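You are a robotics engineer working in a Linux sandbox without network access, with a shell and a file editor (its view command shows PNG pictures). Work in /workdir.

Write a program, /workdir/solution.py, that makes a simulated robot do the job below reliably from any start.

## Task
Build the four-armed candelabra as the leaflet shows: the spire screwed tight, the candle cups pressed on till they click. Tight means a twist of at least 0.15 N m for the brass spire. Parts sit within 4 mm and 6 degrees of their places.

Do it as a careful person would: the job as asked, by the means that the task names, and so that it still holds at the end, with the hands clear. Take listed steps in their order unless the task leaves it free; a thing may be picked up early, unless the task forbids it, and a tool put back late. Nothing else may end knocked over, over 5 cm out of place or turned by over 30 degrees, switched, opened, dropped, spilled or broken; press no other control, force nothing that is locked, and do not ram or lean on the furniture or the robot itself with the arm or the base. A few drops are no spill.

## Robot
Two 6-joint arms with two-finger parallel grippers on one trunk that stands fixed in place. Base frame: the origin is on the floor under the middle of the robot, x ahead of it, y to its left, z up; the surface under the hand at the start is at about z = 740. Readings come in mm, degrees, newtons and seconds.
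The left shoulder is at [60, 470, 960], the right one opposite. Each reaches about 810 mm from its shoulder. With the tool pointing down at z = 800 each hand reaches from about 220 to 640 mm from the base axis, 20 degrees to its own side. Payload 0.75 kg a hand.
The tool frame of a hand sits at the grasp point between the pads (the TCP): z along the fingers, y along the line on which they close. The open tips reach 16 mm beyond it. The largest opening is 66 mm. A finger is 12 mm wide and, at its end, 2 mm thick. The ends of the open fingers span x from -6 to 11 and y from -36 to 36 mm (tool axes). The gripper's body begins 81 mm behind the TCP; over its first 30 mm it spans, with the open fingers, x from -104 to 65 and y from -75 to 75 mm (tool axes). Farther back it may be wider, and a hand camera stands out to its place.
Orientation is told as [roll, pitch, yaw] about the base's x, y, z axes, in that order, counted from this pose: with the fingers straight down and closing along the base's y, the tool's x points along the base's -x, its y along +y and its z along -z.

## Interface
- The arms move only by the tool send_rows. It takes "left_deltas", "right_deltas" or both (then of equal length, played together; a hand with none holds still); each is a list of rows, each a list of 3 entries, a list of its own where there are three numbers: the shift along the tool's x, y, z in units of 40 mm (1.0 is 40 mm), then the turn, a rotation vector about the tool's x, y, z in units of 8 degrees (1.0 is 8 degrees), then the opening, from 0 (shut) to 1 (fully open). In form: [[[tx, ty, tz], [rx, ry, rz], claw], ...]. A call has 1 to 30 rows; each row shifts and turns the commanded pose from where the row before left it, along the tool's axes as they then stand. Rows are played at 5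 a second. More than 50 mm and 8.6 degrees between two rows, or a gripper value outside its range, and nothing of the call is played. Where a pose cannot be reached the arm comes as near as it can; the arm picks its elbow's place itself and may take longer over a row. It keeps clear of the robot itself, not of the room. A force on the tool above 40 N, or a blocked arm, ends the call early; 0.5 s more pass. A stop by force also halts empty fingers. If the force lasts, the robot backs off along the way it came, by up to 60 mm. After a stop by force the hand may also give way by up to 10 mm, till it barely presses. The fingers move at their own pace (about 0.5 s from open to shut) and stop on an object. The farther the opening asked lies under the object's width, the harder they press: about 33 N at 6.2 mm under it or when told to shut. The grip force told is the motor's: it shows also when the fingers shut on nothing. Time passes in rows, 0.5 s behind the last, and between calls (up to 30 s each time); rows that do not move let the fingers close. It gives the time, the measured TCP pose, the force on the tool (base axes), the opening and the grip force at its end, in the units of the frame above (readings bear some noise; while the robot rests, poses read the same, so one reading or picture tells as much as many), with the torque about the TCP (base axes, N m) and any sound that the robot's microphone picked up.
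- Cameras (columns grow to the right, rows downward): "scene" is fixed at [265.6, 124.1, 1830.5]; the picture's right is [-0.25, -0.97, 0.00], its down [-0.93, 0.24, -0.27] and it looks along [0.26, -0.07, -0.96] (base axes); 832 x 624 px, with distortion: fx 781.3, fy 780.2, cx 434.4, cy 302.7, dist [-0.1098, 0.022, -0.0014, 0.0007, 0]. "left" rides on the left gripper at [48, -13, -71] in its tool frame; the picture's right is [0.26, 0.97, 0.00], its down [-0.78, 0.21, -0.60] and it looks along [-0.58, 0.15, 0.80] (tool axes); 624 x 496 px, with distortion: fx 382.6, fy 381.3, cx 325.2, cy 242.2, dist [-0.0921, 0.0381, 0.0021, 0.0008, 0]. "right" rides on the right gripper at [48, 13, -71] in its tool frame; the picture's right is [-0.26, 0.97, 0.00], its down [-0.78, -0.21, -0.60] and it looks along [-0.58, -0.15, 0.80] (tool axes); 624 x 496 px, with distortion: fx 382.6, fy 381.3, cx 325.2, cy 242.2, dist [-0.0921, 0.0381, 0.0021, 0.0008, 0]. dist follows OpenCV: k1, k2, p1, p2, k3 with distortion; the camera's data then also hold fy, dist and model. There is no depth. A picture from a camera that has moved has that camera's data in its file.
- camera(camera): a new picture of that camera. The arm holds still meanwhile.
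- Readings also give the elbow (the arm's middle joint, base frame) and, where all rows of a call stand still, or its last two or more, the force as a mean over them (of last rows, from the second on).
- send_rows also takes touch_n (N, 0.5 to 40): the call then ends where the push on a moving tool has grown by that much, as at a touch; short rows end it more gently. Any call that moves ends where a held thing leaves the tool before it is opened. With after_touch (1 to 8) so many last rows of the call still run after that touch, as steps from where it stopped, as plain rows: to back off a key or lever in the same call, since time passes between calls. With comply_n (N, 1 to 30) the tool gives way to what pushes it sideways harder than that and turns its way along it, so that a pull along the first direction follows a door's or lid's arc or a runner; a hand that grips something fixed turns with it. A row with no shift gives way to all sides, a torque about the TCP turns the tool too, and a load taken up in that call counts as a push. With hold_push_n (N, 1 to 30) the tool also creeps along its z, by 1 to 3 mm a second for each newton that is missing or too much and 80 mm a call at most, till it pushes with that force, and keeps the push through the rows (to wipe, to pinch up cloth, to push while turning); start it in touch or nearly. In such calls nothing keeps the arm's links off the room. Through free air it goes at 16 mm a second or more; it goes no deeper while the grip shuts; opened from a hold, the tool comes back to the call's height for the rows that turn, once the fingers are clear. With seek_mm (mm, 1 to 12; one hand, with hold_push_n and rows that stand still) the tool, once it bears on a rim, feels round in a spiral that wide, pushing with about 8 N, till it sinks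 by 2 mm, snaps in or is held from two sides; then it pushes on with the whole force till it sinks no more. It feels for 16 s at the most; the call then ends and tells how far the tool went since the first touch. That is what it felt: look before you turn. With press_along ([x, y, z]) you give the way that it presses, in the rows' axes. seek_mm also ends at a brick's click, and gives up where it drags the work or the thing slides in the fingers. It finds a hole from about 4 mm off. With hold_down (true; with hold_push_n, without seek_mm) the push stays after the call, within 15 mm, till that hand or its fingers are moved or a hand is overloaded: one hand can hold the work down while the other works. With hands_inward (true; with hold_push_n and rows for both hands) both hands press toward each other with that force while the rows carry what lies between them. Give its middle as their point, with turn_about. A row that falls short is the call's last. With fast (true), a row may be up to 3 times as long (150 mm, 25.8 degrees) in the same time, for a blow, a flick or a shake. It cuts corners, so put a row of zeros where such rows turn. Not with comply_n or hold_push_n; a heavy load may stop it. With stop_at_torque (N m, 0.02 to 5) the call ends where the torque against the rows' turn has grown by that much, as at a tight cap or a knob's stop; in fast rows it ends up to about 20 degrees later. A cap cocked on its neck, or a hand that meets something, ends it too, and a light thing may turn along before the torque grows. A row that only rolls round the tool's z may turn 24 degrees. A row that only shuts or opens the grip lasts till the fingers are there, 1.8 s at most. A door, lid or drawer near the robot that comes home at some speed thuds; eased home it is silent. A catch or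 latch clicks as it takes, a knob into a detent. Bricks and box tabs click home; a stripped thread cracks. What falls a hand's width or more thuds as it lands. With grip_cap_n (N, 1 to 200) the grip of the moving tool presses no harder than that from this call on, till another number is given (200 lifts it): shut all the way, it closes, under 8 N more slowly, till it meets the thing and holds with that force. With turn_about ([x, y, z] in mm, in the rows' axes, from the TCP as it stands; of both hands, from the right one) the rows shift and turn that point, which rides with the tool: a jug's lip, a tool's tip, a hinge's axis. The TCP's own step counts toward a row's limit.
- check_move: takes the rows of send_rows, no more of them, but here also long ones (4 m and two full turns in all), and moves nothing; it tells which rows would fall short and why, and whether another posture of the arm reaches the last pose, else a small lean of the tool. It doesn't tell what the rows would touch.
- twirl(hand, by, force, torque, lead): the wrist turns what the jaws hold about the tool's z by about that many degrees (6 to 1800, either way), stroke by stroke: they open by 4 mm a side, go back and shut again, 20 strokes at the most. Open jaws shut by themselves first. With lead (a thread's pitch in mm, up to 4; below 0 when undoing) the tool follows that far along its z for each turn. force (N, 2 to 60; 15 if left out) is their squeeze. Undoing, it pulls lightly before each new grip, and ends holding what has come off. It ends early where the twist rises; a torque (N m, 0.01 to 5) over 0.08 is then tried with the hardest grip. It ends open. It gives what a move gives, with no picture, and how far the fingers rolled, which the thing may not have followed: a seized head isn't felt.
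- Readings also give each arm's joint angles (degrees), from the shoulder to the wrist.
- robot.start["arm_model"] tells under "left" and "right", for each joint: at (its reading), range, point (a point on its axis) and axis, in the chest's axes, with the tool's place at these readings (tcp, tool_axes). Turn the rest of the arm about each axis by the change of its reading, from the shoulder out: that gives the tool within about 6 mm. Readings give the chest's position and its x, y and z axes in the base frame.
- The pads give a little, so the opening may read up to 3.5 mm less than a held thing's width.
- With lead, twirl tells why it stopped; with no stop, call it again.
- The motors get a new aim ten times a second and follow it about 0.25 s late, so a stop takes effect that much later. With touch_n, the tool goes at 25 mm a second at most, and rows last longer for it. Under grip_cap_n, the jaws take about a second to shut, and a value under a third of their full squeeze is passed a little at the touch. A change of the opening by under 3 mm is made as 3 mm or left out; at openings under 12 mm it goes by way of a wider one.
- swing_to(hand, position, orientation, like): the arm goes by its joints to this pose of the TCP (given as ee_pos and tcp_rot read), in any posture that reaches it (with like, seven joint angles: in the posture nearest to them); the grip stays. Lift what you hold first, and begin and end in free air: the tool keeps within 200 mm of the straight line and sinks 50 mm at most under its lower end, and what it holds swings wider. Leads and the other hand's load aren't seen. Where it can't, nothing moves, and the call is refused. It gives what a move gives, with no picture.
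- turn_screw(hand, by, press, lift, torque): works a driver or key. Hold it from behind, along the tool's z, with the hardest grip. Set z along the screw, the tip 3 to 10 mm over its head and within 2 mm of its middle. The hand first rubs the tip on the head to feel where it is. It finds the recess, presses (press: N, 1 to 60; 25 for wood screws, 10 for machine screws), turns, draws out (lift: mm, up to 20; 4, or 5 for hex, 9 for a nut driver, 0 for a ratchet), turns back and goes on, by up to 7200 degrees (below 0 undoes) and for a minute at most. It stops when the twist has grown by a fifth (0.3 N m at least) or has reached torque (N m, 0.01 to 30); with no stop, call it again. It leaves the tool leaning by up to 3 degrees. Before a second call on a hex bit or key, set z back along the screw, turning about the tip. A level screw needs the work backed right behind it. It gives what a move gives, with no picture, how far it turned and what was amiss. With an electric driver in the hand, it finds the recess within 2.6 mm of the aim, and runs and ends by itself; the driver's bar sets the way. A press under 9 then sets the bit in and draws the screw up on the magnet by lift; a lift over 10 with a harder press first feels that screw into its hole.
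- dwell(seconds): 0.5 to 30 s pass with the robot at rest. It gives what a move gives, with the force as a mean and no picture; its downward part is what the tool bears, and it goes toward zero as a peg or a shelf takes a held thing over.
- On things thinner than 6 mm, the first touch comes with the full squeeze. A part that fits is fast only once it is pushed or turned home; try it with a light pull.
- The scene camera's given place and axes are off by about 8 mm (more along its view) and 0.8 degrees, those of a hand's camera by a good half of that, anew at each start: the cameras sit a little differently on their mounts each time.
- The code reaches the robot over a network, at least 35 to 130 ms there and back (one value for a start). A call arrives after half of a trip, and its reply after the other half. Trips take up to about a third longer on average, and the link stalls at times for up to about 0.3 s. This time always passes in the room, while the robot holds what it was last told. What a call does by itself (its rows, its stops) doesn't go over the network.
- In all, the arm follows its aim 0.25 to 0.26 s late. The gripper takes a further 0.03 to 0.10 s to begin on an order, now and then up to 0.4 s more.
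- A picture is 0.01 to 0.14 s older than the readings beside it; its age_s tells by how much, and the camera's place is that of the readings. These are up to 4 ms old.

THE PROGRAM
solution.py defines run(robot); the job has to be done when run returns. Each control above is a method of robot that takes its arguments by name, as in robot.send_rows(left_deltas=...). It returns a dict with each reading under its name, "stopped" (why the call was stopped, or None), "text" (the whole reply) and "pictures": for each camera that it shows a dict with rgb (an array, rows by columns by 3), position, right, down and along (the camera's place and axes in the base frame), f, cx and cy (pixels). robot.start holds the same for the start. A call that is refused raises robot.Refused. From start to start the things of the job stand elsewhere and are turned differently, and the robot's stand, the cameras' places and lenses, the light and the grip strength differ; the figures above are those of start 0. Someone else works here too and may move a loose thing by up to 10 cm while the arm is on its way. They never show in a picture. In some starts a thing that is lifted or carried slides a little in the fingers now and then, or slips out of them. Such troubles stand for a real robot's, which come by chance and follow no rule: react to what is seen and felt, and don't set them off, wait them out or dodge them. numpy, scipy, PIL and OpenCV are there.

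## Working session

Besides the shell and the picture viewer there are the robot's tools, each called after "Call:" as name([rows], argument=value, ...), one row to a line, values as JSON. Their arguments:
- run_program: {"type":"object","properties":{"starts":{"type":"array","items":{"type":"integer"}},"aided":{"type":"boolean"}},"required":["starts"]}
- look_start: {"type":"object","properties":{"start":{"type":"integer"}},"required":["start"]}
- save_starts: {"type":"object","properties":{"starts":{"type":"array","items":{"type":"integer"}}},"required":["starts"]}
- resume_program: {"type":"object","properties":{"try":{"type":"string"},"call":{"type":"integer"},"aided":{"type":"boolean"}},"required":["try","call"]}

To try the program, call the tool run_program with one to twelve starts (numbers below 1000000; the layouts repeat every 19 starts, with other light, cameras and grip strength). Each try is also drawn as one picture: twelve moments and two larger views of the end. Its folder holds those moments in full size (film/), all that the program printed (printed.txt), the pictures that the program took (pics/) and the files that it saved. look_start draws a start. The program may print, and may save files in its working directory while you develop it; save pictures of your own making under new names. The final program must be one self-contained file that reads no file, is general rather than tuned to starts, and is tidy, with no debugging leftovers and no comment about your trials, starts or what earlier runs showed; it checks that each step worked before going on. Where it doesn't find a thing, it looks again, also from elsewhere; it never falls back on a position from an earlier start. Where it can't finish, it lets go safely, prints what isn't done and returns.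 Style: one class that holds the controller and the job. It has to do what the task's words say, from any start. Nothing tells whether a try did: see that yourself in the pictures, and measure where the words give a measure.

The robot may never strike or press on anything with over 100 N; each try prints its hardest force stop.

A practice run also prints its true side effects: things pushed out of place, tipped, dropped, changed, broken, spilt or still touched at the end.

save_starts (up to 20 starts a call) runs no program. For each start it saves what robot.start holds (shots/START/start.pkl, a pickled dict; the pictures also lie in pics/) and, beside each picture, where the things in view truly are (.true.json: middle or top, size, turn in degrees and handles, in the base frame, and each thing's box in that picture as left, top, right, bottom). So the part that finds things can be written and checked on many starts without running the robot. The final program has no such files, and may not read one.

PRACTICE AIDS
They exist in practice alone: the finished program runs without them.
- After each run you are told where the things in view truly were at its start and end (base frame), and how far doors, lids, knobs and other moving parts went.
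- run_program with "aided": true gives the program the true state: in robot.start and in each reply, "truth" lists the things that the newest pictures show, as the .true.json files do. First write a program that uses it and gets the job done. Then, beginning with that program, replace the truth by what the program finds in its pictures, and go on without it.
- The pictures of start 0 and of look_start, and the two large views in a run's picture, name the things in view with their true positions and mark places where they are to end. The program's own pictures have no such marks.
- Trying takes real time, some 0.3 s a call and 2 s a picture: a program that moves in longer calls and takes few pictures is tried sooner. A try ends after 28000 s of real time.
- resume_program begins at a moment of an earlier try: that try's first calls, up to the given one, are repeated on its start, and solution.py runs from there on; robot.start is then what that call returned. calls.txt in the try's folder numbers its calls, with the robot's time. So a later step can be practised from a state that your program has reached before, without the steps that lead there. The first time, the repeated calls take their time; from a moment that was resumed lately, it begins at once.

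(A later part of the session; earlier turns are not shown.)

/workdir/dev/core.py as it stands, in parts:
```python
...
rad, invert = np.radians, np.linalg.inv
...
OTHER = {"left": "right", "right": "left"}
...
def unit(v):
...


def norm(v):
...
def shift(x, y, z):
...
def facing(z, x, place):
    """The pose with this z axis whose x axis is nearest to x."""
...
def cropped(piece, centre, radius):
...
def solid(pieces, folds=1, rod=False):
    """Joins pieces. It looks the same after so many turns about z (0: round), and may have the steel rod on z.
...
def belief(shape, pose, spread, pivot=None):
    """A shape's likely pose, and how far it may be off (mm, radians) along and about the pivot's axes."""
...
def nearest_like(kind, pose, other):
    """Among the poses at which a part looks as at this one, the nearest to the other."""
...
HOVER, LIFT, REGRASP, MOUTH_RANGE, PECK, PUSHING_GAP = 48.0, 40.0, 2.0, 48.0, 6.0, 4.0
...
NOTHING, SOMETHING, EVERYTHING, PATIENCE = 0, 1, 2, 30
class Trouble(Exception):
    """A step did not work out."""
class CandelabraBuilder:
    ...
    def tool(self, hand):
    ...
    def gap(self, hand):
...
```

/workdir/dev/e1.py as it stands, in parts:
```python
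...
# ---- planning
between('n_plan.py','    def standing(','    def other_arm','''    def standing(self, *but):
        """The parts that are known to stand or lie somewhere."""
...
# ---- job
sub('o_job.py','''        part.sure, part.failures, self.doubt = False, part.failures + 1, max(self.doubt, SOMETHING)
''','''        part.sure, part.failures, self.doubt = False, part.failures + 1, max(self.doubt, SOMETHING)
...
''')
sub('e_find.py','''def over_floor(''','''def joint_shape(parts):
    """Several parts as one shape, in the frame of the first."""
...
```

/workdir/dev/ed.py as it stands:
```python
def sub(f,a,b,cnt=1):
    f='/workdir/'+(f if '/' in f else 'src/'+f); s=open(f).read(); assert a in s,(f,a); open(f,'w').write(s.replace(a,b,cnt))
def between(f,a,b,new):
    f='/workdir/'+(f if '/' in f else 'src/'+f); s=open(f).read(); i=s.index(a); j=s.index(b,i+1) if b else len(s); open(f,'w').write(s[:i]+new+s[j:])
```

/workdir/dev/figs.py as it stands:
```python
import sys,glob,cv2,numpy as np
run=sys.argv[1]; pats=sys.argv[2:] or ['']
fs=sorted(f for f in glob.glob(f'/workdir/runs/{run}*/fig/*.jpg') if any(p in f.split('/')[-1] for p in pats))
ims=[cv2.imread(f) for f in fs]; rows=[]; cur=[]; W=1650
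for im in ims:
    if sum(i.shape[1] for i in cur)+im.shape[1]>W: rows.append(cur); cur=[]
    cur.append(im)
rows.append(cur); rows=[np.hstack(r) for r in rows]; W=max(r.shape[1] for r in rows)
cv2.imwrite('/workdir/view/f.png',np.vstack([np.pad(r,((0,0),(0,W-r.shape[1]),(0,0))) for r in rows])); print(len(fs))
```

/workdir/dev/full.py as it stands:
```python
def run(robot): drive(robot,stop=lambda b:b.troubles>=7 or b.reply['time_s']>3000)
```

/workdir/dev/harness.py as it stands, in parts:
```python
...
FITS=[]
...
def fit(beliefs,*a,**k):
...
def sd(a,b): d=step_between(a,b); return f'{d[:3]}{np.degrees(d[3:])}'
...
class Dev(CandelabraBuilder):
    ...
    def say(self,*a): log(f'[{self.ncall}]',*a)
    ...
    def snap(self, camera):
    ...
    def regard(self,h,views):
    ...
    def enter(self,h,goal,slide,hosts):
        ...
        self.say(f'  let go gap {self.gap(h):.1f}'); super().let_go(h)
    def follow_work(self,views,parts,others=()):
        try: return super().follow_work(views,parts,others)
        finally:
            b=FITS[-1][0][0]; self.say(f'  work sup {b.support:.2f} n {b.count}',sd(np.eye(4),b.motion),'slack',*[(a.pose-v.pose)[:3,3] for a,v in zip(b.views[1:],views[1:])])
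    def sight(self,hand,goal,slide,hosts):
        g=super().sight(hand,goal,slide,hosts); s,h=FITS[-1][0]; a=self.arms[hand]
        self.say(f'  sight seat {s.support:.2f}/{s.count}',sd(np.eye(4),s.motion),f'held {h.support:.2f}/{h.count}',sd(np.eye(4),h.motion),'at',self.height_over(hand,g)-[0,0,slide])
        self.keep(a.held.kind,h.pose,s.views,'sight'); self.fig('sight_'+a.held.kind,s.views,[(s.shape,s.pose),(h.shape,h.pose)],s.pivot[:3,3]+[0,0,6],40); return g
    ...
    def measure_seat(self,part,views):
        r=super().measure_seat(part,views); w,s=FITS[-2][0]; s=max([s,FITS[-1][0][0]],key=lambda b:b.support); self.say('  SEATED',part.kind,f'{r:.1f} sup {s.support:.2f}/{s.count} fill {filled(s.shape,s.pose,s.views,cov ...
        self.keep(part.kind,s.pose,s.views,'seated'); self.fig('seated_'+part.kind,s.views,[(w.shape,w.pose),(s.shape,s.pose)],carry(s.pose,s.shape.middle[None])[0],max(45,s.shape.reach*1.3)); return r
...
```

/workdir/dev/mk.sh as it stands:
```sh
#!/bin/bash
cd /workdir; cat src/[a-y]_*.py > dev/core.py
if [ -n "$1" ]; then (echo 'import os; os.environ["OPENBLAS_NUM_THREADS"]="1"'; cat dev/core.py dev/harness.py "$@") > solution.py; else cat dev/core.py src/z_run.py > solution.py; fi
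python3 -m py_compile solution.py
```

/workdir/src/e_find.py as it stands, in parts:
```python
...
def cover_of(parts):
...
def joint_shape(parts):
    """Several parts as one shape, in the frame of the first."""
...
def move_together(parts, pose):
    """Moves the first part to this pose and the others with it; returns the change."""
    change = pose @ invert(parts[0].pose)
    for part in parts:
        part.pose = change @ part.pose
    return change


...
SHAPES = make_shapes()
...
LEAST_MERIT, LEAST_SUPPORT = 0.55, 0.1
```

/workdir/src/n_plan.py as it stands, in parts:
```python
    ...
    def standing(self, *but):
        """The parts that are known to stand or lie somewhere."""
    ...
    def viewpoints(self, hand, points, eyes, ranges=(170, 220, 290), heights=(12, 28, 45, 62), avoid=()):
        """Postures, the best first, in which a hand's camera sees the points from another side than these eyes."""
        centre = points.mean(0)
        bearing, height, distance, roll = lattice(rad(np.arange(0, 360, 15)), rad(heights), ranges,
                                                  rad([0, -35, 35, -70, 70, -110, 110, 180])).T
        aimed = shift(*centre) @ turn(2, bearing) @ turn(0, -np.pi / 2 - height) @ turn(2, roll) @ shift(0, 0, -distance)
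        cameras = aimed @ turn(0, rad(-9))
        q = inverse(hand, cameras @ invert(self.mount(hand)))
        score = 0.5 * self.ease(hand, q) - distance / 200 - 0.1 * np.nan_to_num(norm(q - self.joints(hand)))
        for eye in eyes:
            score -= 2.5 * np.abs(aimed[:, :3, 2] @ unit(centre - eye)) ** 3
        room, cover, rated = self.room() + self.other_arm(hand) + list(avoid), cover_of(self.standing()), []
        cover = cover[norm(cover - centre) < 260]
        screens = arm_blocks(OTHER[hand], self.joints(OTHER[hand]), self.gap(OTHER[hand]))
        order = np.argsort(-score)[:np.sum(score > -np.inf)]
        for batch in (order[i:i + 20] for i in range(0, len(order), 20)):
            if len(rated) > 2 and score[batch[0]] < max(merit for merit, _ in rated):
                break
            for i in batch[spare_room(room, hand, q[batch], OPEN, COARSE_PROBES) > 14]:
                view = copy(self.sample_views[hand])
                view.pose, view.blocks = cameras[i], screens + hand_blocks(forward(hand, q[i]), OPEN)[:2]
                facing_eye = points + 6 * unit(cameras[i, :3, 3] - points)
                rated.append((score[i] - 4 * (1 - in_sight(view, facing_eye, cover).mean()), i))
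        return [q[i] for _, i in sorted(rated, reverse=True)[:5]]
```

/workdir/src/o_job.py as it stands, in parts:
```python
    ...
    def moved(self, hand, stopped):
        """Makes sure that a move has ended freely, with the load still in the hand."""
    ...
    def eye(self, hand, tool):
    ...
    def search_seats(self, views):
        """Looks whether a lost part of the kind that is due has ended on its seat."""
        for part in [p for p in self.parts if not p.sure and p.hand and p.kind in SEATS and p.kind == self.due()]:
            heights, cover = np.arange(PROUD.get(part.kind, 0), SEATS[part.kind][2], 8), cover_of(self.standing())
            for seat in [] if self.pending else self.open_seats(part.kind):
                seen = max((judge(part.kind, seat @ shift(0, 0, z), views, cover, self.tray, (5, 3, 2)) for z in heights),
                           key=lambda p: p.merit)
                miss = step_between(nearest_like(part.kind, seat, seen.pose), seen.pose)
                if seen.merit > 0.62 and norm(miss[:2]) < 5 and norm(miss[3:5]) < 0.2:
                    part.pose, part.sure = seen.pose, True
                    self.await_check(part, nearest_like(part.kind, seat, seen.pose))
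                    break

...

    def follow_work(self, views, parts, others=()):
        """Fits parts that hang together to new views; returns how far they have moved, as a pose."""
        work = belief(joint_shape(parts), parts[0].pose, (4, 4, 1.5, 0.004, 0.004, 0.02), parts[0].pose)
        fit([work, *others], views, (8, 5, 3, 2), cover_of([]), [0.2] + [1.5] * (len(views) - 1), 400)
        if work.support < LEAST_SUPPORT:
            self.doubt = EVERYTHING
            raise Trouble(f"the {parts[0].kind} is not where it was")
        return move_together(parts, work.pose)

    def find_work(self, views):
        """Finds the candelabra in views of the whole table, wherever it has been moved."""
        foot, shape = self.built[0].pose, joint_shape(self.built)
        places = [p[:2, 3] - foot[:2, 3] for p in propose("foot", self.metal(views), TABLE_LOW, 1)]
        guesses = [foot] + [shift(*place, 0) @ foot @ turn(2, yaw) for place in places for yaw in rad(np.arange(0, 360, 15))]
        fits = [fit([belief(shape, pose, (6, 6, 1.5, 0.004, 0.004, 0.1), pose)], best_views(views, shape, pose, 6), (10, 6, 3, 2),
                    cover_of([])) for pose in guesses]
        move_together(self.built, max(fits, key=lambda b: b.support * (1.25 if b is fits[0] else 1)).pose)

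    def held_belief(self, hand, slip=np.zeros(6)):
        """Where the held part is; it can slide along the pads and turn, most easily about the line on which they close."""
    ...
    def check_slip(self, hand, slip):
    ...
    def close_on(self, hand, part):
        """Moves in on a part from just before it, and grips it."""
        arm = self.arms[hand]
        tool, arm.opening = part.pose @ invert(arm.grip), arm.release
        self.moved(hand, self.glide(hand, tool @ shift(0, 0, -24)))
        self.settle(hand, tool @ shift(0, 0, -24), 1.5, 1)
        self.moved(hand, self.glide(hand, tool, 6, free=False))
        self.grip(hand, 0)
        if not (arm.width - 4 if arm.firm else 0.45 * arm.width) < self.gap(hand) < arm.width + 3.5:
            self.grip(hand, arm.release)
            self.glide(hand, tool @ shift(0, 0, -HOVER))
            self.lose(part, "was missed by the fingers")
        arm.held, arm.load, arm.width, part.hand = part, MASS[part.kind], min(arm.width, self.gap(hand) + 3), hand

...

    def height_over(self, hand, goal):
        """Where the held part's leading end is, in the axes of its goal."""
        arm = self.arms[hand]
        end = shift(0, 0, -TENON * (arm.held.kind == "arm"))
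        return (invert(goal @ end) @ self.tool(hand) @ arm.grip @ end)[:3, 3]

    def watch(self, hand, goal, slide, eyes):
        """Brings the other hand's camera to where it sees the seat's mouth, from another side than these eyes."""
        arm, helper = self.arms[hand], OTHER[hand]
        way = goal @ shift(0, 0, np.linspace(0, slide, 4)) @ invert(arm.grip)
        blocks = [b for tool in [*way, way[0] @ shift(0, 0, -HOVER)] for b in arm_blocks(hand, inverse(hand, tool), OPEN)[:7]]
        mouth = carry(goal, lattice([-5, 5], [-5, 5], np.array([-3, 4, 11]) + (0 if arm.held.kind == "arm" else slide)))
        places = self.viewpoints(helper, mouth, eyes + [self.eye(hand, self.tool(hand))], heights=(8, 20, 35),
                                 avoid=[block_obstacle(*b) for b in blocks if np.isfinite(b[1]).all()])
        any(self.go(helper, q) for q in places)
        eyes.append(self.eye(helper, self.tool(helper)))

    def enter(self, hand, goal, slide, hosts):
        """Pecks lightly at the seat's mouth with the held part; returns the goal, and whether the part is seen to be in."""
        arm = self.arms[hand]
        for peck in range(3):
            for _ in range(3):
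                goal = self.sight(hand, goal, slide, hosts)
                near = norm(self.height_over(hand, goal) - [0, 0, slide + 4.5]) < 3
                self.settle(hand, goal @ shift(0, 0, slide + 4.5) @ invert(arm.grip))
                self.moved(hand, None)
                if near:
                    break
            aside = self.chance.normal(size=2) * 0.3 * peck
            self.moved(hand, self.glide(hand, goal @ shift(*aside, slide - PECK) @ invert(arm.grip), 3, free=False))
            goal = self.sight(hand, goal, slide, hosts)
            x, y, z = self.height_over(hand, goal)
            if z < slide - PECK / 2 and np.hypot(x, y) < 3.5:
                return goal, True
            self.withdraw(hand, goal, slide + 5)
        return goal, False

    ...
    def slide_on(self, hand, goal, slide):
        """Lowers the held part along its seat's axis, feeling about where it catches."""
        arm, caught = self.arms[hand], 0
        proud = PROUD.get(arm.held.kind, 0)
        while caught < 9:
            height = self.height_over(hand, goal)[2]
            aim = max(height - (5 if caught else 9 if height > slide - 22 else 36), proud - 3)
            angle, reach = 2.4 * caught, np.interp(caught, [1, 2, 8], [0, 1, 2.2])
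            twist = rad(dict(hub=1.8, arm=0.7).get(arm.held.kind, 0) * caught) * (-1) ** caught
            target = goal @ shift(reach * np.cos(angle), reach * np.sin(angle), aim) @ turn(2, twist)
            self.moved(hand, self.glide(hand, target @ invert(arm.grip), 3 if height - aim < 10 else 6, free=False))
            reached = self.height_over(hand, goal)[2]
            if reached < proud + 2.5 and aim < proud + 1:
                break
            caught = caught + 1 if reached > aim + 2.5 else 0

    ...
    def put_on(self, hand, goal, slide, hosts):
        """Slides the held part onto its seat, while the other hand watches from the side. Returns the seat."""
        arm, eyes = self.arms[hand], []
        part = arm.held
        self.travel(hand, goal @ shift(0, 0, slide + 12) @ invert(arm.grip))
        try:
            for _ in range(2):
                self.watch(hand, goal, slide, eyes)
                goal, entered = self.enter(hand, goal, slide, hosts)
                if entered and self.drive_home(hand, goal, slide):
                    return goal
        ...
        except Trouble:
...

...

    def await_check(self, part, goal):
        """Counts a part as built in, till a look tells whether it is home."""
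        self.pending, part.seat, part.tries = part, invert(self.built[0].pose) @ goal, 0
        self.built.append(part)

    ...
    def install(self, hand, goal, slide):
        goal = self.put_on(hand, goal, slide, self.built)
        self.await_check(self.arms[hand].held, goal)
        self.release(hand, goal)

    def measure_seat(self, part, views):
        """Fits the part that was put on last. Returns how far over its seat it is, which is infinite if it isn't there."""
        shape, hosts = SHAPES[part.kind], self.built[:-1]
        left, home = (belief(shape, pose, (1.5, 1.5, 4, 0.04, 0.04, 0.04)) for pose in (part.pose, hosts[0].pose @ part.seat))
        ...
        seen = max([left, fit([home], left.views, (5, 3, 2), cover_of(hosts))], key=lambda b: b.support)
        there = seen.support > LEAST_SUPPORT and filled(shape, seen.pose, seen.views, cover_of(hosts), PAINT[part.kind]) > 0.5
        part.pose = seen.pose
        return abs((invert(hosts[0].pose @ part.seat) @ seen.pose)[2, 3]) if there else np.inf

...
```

View /workdir/view/f.png

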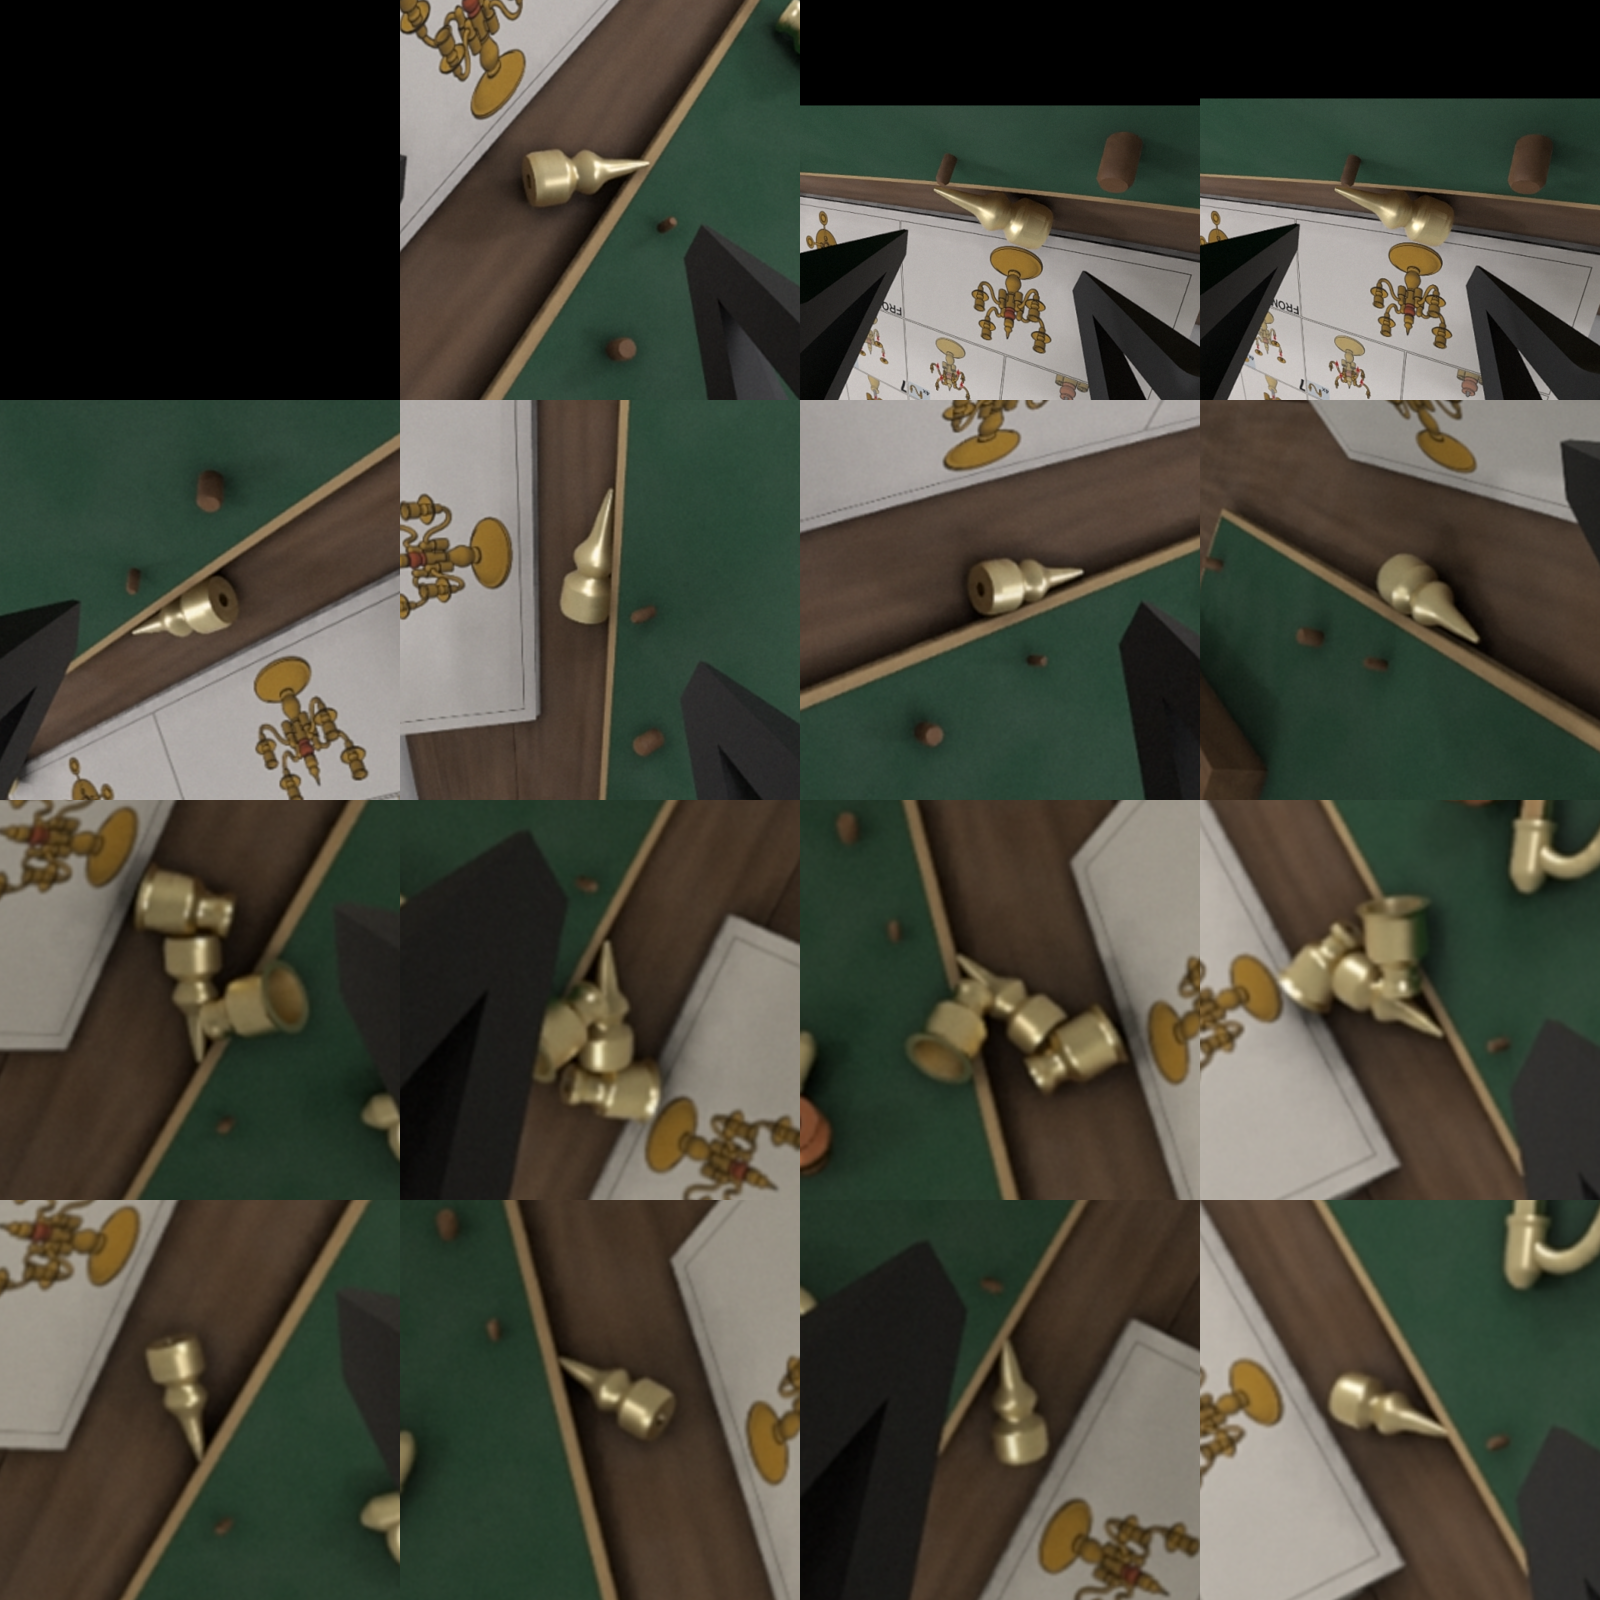

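```bash
cd /workdir && cat > dev/e4.py <<'EOF'
from ed import *
J='o_job.py'
between(J,"    def follow_work(","    def find_work(",'''    def follow_work(self, views, parts, others=()):
        """Fits upright parts that hang together to new views; returns the views as the fit has placed their cameras."""
        shape, pose = joint_shape(parts), facing(self.tray[:3, 2], parts[0].pose[:3, 0], parts[0].pose[:3, 3])
        still, pushed = (fit([belief(shape, pose, (4, 4, 1.5, 0.004, 0.004, 0.02), pose), *map(copy, others)], views, spans,
                             cover_of([]), [0.2] + [1.5] * (len(views) - 1), 400) for spans in ((3, 2, 2), (9, 6, 3, 2)))
        work = pushed if pushed.support > 1.1 * still.support else still
        if work.support < LEAST_SUPPORT:
            self.doubt = EVERYTHING
            raise Trouble(f"the {parts[0].kind} is not where it was")
        move_together(parts, work.pose)
        return work.views

''')
sub('e_find.py','''    """Moves the first part to this pose and the others with it; returns the change."""''','''    """Moves the first part to this pose and the others with it."""''')
sub('e_find.py','''        part.pose = change @ part.pose
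    return change
''','''        part.pose = change @ part.pose
''')
between(J,"    def sight(","    def height_over(",'''    def sight(self, hand, seat, slide, hosts):
        """Measures the held part and the mouth of its seat (a pose on the first host) with both hands' cameras.

        Returns the goal: the seat as it lies to the hand."""
        arm, views = self.arms[hand], [self.snap(hand), self.snap(OTHER[hand])]
        self.check_slip(hand, self.regard(hand, views))
        held = self.held_belief(hand)
        self.follow_work(views, hosts, [held])
        frame, cover = hosts[0].pose, cover_of(self.standing())
        mouth = seat @ shift(0, 0, 0 if arm.held.kind == "arm" else slide)
        shape = solid([cropped(moved(SHAPES[p.kind], invert(frame) @ p.pose), mouth[:3, 3], MOUTH_RANGE) for p in hosts],
                      rod=hosts[0].kind == "foot")
        near = belief(shape, frame, (2, 2, 1.5, 0.015, 0.015, 0.015), frame @ mouth)
        fit([near, held], views, (4, 2.5, 1.5, 1), cover[norm(cover - near.pivot[:3, 3]) > MOUTH_RANGE + 6], [0.2, 1.5], 300)
        arm.grip = invert(self.tool(hand)) @ held.pose
        return near.pose @ seat if SHAPES[arm.held.kind].folds else nearest_like(arm.held.kind, near.pose @ seat, held.pose)

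''')
sub(J,"def enter(self, hand, goal, slide, hosts):","def enter(self, hand, seat, slide, hosts):")
sub(J,"goal = self.sight(hand, goal, slide, hosts)","goal = self.sight(hand, seat, slide, hosts)",2)
sub(J,'''Returns the seat."""
        arm, eyes = self.arms[hand], []
''','''Returns where it went."""
        arm, seat, eyes = self.arms[hand], invert(hosts[0].pose) @ goal, []
''')
sub(J,"self.enter(hand, goal, slide, hosts)","self.enter(hand, seat, slide, hosts)")
sub(J,"if reached < proud + 2.5 and aim < proud + 1:","if reached < proud + max(2.5, slide / 10) and aim < proud + 1:")
sub(J,'''    def await_check(self, part, goal):
        """Counts a part as built in, till a look tells whether it is home."""
        self.pending, part.seat, part.tries = part, invert(self.built[0].pose) @ goal, 0
''','''    def await_check(self, part, seat):
        """Counts a part as built in at this pose on the foot, till a look tells whether it is home."""
        self.pending, part.seat, part.tries = part, seat, 0
''')
sub(J,"self.await_check(part, nearest_like(part.kind, seat, seen.pose))","self.await_check(part, invert(self.built[0].pose) @ nearest_like(part.kind, seat, seen.pose))")
sub(J,'''        goal = self.put_on(hand, goal, slide, self.built)
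        self.await_check(self.arms[hand].held, goal)
''','''        seat = invert(self.built[0].pose) @ goal
        goal = self.put_on(hand, goal, slide, self.built)
        self.await_check(self.arms[hand].held, seat)
''')
between(J,"        shape, hosts = SHAPES[part.kind], self.built[:-1]","        there = seen",'''        shape, hosts, spread = SHAPES[part.kind], self.built[:-1], (1.5, 1.5, 4, 0.04, 0.04, 0.04)
        views = self.follow_work(views, hosts, [belief(shape, part.pose, spread)])
        home = hosts[0].pose @ part.seat
        guesses = [part.pose, home, facing(home[:3, 2], part.pose[:3, 0], home[:3, 3])]
        seen = max((fit([belief(shape, pose, spread)], views, (6, 4, 3, 2), cover_of(hosts), budget=300) for pose in guesses),
                   key=lambda b: b.support)
''')
sub(J,"abs((invert(hosts[0].pose @ part.seat) @ seen.pose)[2, 3])","abs((invert(home) @ seen.pose)[2, 3])")
sub(J,"if not (arm.width - 4 if arm.firm else 0.45 * arm.width) < self.gap(hand) < arm.width + 3.5:","if not (0.7 if arm.firm else 0.5) * arm.width - 1 < self.gap(hand) < arm.width + 3.5:")
sub('n_plan.py',"score -= 2.5 * np.abs(aimed[:, :3, 2] @ unit(centre - eye)) ** 3","score -= 2.5 * np.abs(unit(aimed[:, :3, 2] * [2, 2, 1]) @ unit((centre - eye) * [2, 2, 1])) ** 3")
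sub(J,"mouth, eyes + [self.eye(hand, self.tool(hand))], heights","mouth, eyes + [self.eye(hand, self.tool(hand))] * 2, heights")
H='dev/harness.py'
between(H,"    def follow_work(","    def sight(",'''    def follow_work(self,views,parts,others=()):
        try: return super().follow_work(views,parts,others)
        finally:
            a,c=FITS[-2][0][0],FITS[-1][0][0]; b=self.work=c if c.support>1.1*a.support else a
            self.say(f'  work sup {a.support:.2f} {c.support:.2f} n {b.count}','PUSHED'*(b is c),sd(np.eye(4),b.motion),'slack',*[(a.pose-v.pose)[:3,3] for a,v in zip(b.views[1:],views[1:])])
''')
sub(H,"w,s=FITS[-2][0]; s=max([s,FITS[-1][0][0]],key=lambda b:b.support);","w=self.work; s=max([f[0][0] for f in FITS[-3:]],key=lambda b:b.support);")
EOF
cd dev && python3 e4.py && cd .. && bash dev/mk.sh dev/full.py && awk -F'[][]' '$2>=560 && $2<=640' runs/032_start19/log.txt | grep -v -E " work sup" | cut -c1-200 | head -50
```

```text
[561]   held arm gap 16.6 moved 0.5 sup 0.37/291 max 0.37  [ 0.1 -0.  -0.1][-0.2  0.6 -0.1]
[561]   sight seat 0.37/396 [-0.6 -0.3 -0.2][-0.2  0.2 -0.1] held 0.36/437 [ 0.2  0.1 -0.3][-0.  -0.2  0. ] at [ 2.7 -0.8  2.1]
[566]   held arm gap 16.5 moved 3.2 sup 0.35/283 max 0.36  [-0.2 -0.1 -0.1][ 1.7 -0.5 -1. ]
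[566]   sight seat 0.36/407 [-0.6  0.2  0.2][-0.2  0.1 -0.1] held 0.36/426 [ 0.1  0.1 -0.2][ 0.   0.2 -0. ] at [ 1.5  1.4 -0.3]
[566]   WITHDRAW 27.0
[569]   held arm gap 16.4 moved 0.4 sup 0.36/282 max 0.36  [-0.1 -0.2  0.2][-0.   0.4  0. ]
[569]   sight seat 0.39/420 [-0.4 -0.6 -0. ][-0.3  0.1 -0.1] held 0.36/426 [ 0.   0.2 -0.1][ 0.1 -0.2  0.2] at [ 1.8 -1.9  4. ]
[574]   held arm gap 16.3 moved 3.2 sup 0.37/272 max 0.39  [-0.3 -0.1 -0.1][ 1.6 -0.3 -1. ]
[574]   sight seat 0.37/397 [-0.3 -0.9  0.2][-0.3  0.1 -0.1] held 0.39/406 [-0.1  0.1  0.1][0.3 0.  0.1] at [-1.4  1.8  0.8]
[574]   WITHDRAW 27.0
[577]   held arm gap 16.3 moved 0.2 sup 0.35/274 max 0.37  [-0.  -0.   0.1][ 0.1 -0.1 -0.1]
[577]   sight seat 0.40/412 [-0.3 -0.6  0. ][-0.3  0.1 -0.1] held 0.36/414 [-0.1  0.1  0.1][ 0.1 -0.5  0.4] at [-1.1  3.4  6.3]
[582]   held arm gap 16.3 moved 0.5 sup 0.36/271 max 0.36  [ 0.1 -0.  -0.1][-0.2  0.6 -0.2]
[582]   sight seat 0.39/413 [-0.3 -0.6  0. ][-0.3  0.  -0.1] held 0.35/406 [-0.   0.1 -0.1][ 0.  -0.2  0.1] at [0.9 0.1 2.8]
[588]   held arm gap 16.3 moved 1.1 sup 0.37/270 max 0.37  [-0.  -0.1 -0. ][ 0.6 -0.  -0.2]
[588]   sight seat 0.36/406 [-0.3 -0.9  0.1][-0.3 -0.  -0.1] held 0.37/401 [-0.   0.1  0. ][ 0.1 -0.3  0.1] at [-2.4  1.3  0.6]
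[588]   WITHDRAW 27.0
[589]   NOT ENTERED
[589]   WITHDRAW 34.0
[593]   held arm gap 16.2 moved 0.9 sup 0.35/282 max 0.35  [ 0.  -0.  -0.1][-0.5  0.   0.4]
[593]   sight seat 0.37/426 [-0.3 -1.3 -0.1][-0.  -0.6 -0. ] held 0.34/422 [ 0.   0.1 -0.1][ 0.  -0.4  0.1] at [-3.5  3.4 10.8]
[598]   held arm gap 16.2 moved 0.2 sup 0.34/283 max 0.36  [ 0.1 -0.1  0.1][-0.1 -0.  -0.1]
[598]   sight seat 0.36/409 [-0.4 -2.2 -0.2][ 0.  -0.6 -0.1] held 0.36/420 [-0.1  0.  -0.1][ 0.1 -0.4  0.1] at [-0.5  1.9  4.1]
[604]   held arm gap 16.2 moved 0.6 sup 0.37/282 max 0.37  [ 0.1 -0.  -0.1][ 0.2  0.8 -0.1]
[604]   sight seat 0.37/421 [-0.4 -0.2 -0.2][-0.1 -0.7  0. ] held 0.35/420 [ 0.  -0.  -0.1][-0.  -0.2 -0.1] at [-1.  -0.3 -0.5]
[604]   WITHDRAW 27.0
[607]   held arm gap 16.2 moved 0.1 sup 0.35/284 max 0.35  [-0. -0.  0.][ 0.  -0.2  0.1]
[607]   sight seat 0.33/442 [-0.3 -2.7 -0.3][ 0.1 -0.5 -0.1] held 0.34/422 [ 0.   0.  -0.3][ 0.  -0.6 -0.1] at [-1.4  3.2  7. ]
[612]   held arm gap 16.2 moved 1.1 sup 0.34/287 max 0.35  [ 0.1 -0.2  0.1][-0.5  1.1 -0. ]
[612]   sight seat 0.33/429 [-0.3 -2.4 -0.2][-0.  -0.5  0. ] held 0.33/423 [ 0.3 -0.  -0.6][-0.  -0.7 -0.3] at [1.5 2.6 3.5]
[615]   held arm gap 16.2 moved 0.4 sup 0.33/284 max 0.34  [ 0.  -0.1  0.1][-0.1  0.3 -0. ]
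[615]   sight seat 0.33/434 [-0.4 -1.9 -0.3][-0.  -0.5  0. ] held 0.33/420 [ 0.3 -0.1 -0.4][-0.2 -0.1 -0.2] at [0.5 2.8 5.5]
[619]   held arm gap 16.2 moved 0.6 sup 0.36/277 max 0.36  [-0.3 -0.1  0.3][ 0.3  0.3 -0.1]
[619]   sight seat 0.34/441 [-0.4 -2.8 -0.3][ 0.1 -0.6 -0.1] held 0.35/415 [ 0.2  0.  -0.3][ 0.  -0.5 -0.2] at [-0.1  2.1  1. ]
[619]   WITHDRAW 27.0
[622]   held arm gap 16.1 moved 0.5 sup 0.34/278 max 0.35  [-0.2 -0.1  0.4][-0.1 -0.   0.4]
[622]   sight seat 0.33/454 [-0.4 -2.2 -0.3][ 0.1 -0.6 -0.1] held 0.34/416 [ 0.3  0.1 -0.5][-0.  -0.1 -0.2] at [1.2 5.1 4.4]
[625]   held arm gap 16.1 moved 0.5 sup 0.34/281 max 0.34  [-0.1 -0.   0.2][-0.1  0.1  0.2]
[625]   sight seat 0.36/446 [-0.5 -1.1 -0.4][ 0.1 -0.6 -0.1] held 0.33/421 [ 0.2  0.  -0.4][-0.1 -0.2 -0.2] at [0.7 2.3 4.4]
[629]   held arm gap 16.2 moved 1.9 sup 0.35/277 max 0.35  [-0.  -0.2 -0. ][ 1.2 -0.1 -0.1]
[629]   sight seat 0.35/448 [-0.4 -1.3 -0.4][ 0.1 -0.6 -0.1] held 0.35/415 [ 0.1 -0.  -0.3][-0.  -0.2 -0.2] at [-1.5  0.8  2.4]
[629]   WITHDRAW 27.0
[630]   NOT ENTERED
[630]   WITHDRAW 34.0
[631] TROUBLE the arm does not go on | advance deliver set_down set_down put_on
[631]   set down [511. 329. 791.] 38
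[634]   held arm gap 15.9 moved 2.1 sup 0.36/292 max 0.36  [-0.3 -0.   0.5][-0.8  0.4  1.1]
[634]   sight seat 0.25/389 [-0.5 -1.3 -0.3][ 0.1 -0.3 -0.1] held 0.36/445 [ 0.   0.  -0.1][-0.  -0.2  0.1] at [2.5 1.3 9.6]
[639]   held arm gap 15.9 moved 0.7 sup 0.36/294 max 0.36  [-0.3  0.   0.5][0.  0.3 0.4]
[639]   sight seat 0.23/384 [-0.4 -1.3 -0.2][ 0.  -0.2 -0.1] held 0.34/438 [ 0.3  0.  -0.4][-0.  -0.2 -0.2] at [0.  0.9 5.8]
```

```bash
cd /workdir && python3 dev/figs.py 032_start19 0569_ 0582_ 0604_ 0612_ 0634_ 0639_
```

```text
6
```

View /workdir/view/f.png

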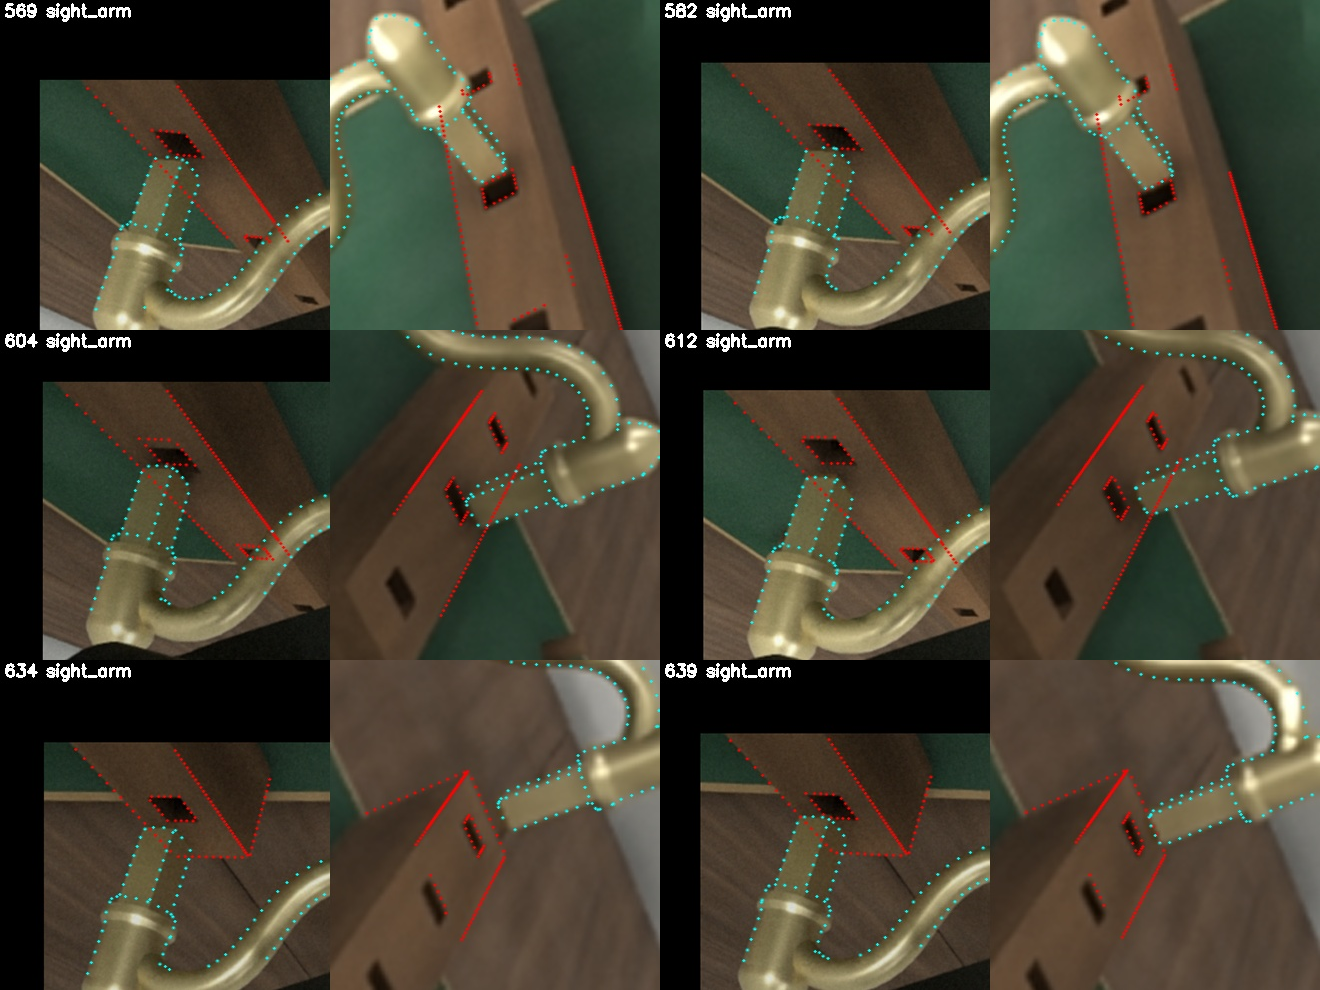

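```bash
cd /workdir && python3 - <<'EOF'
import sys; sys.path.insert(0,'dev')
from ed import *
sub('o_job.py',"views, (4, 2.5, 1.5, 1), cover","views, (5, 3, 2, 1.5, 1), cover")
EOF
echo "def run(robot): drive(robot,stop=lambda b:b.troubles>=6 or b.reply['time_s']>2300)" > dev/full.py; bash dev/mk.sh dev/full.py
```

```text
(no output)
```

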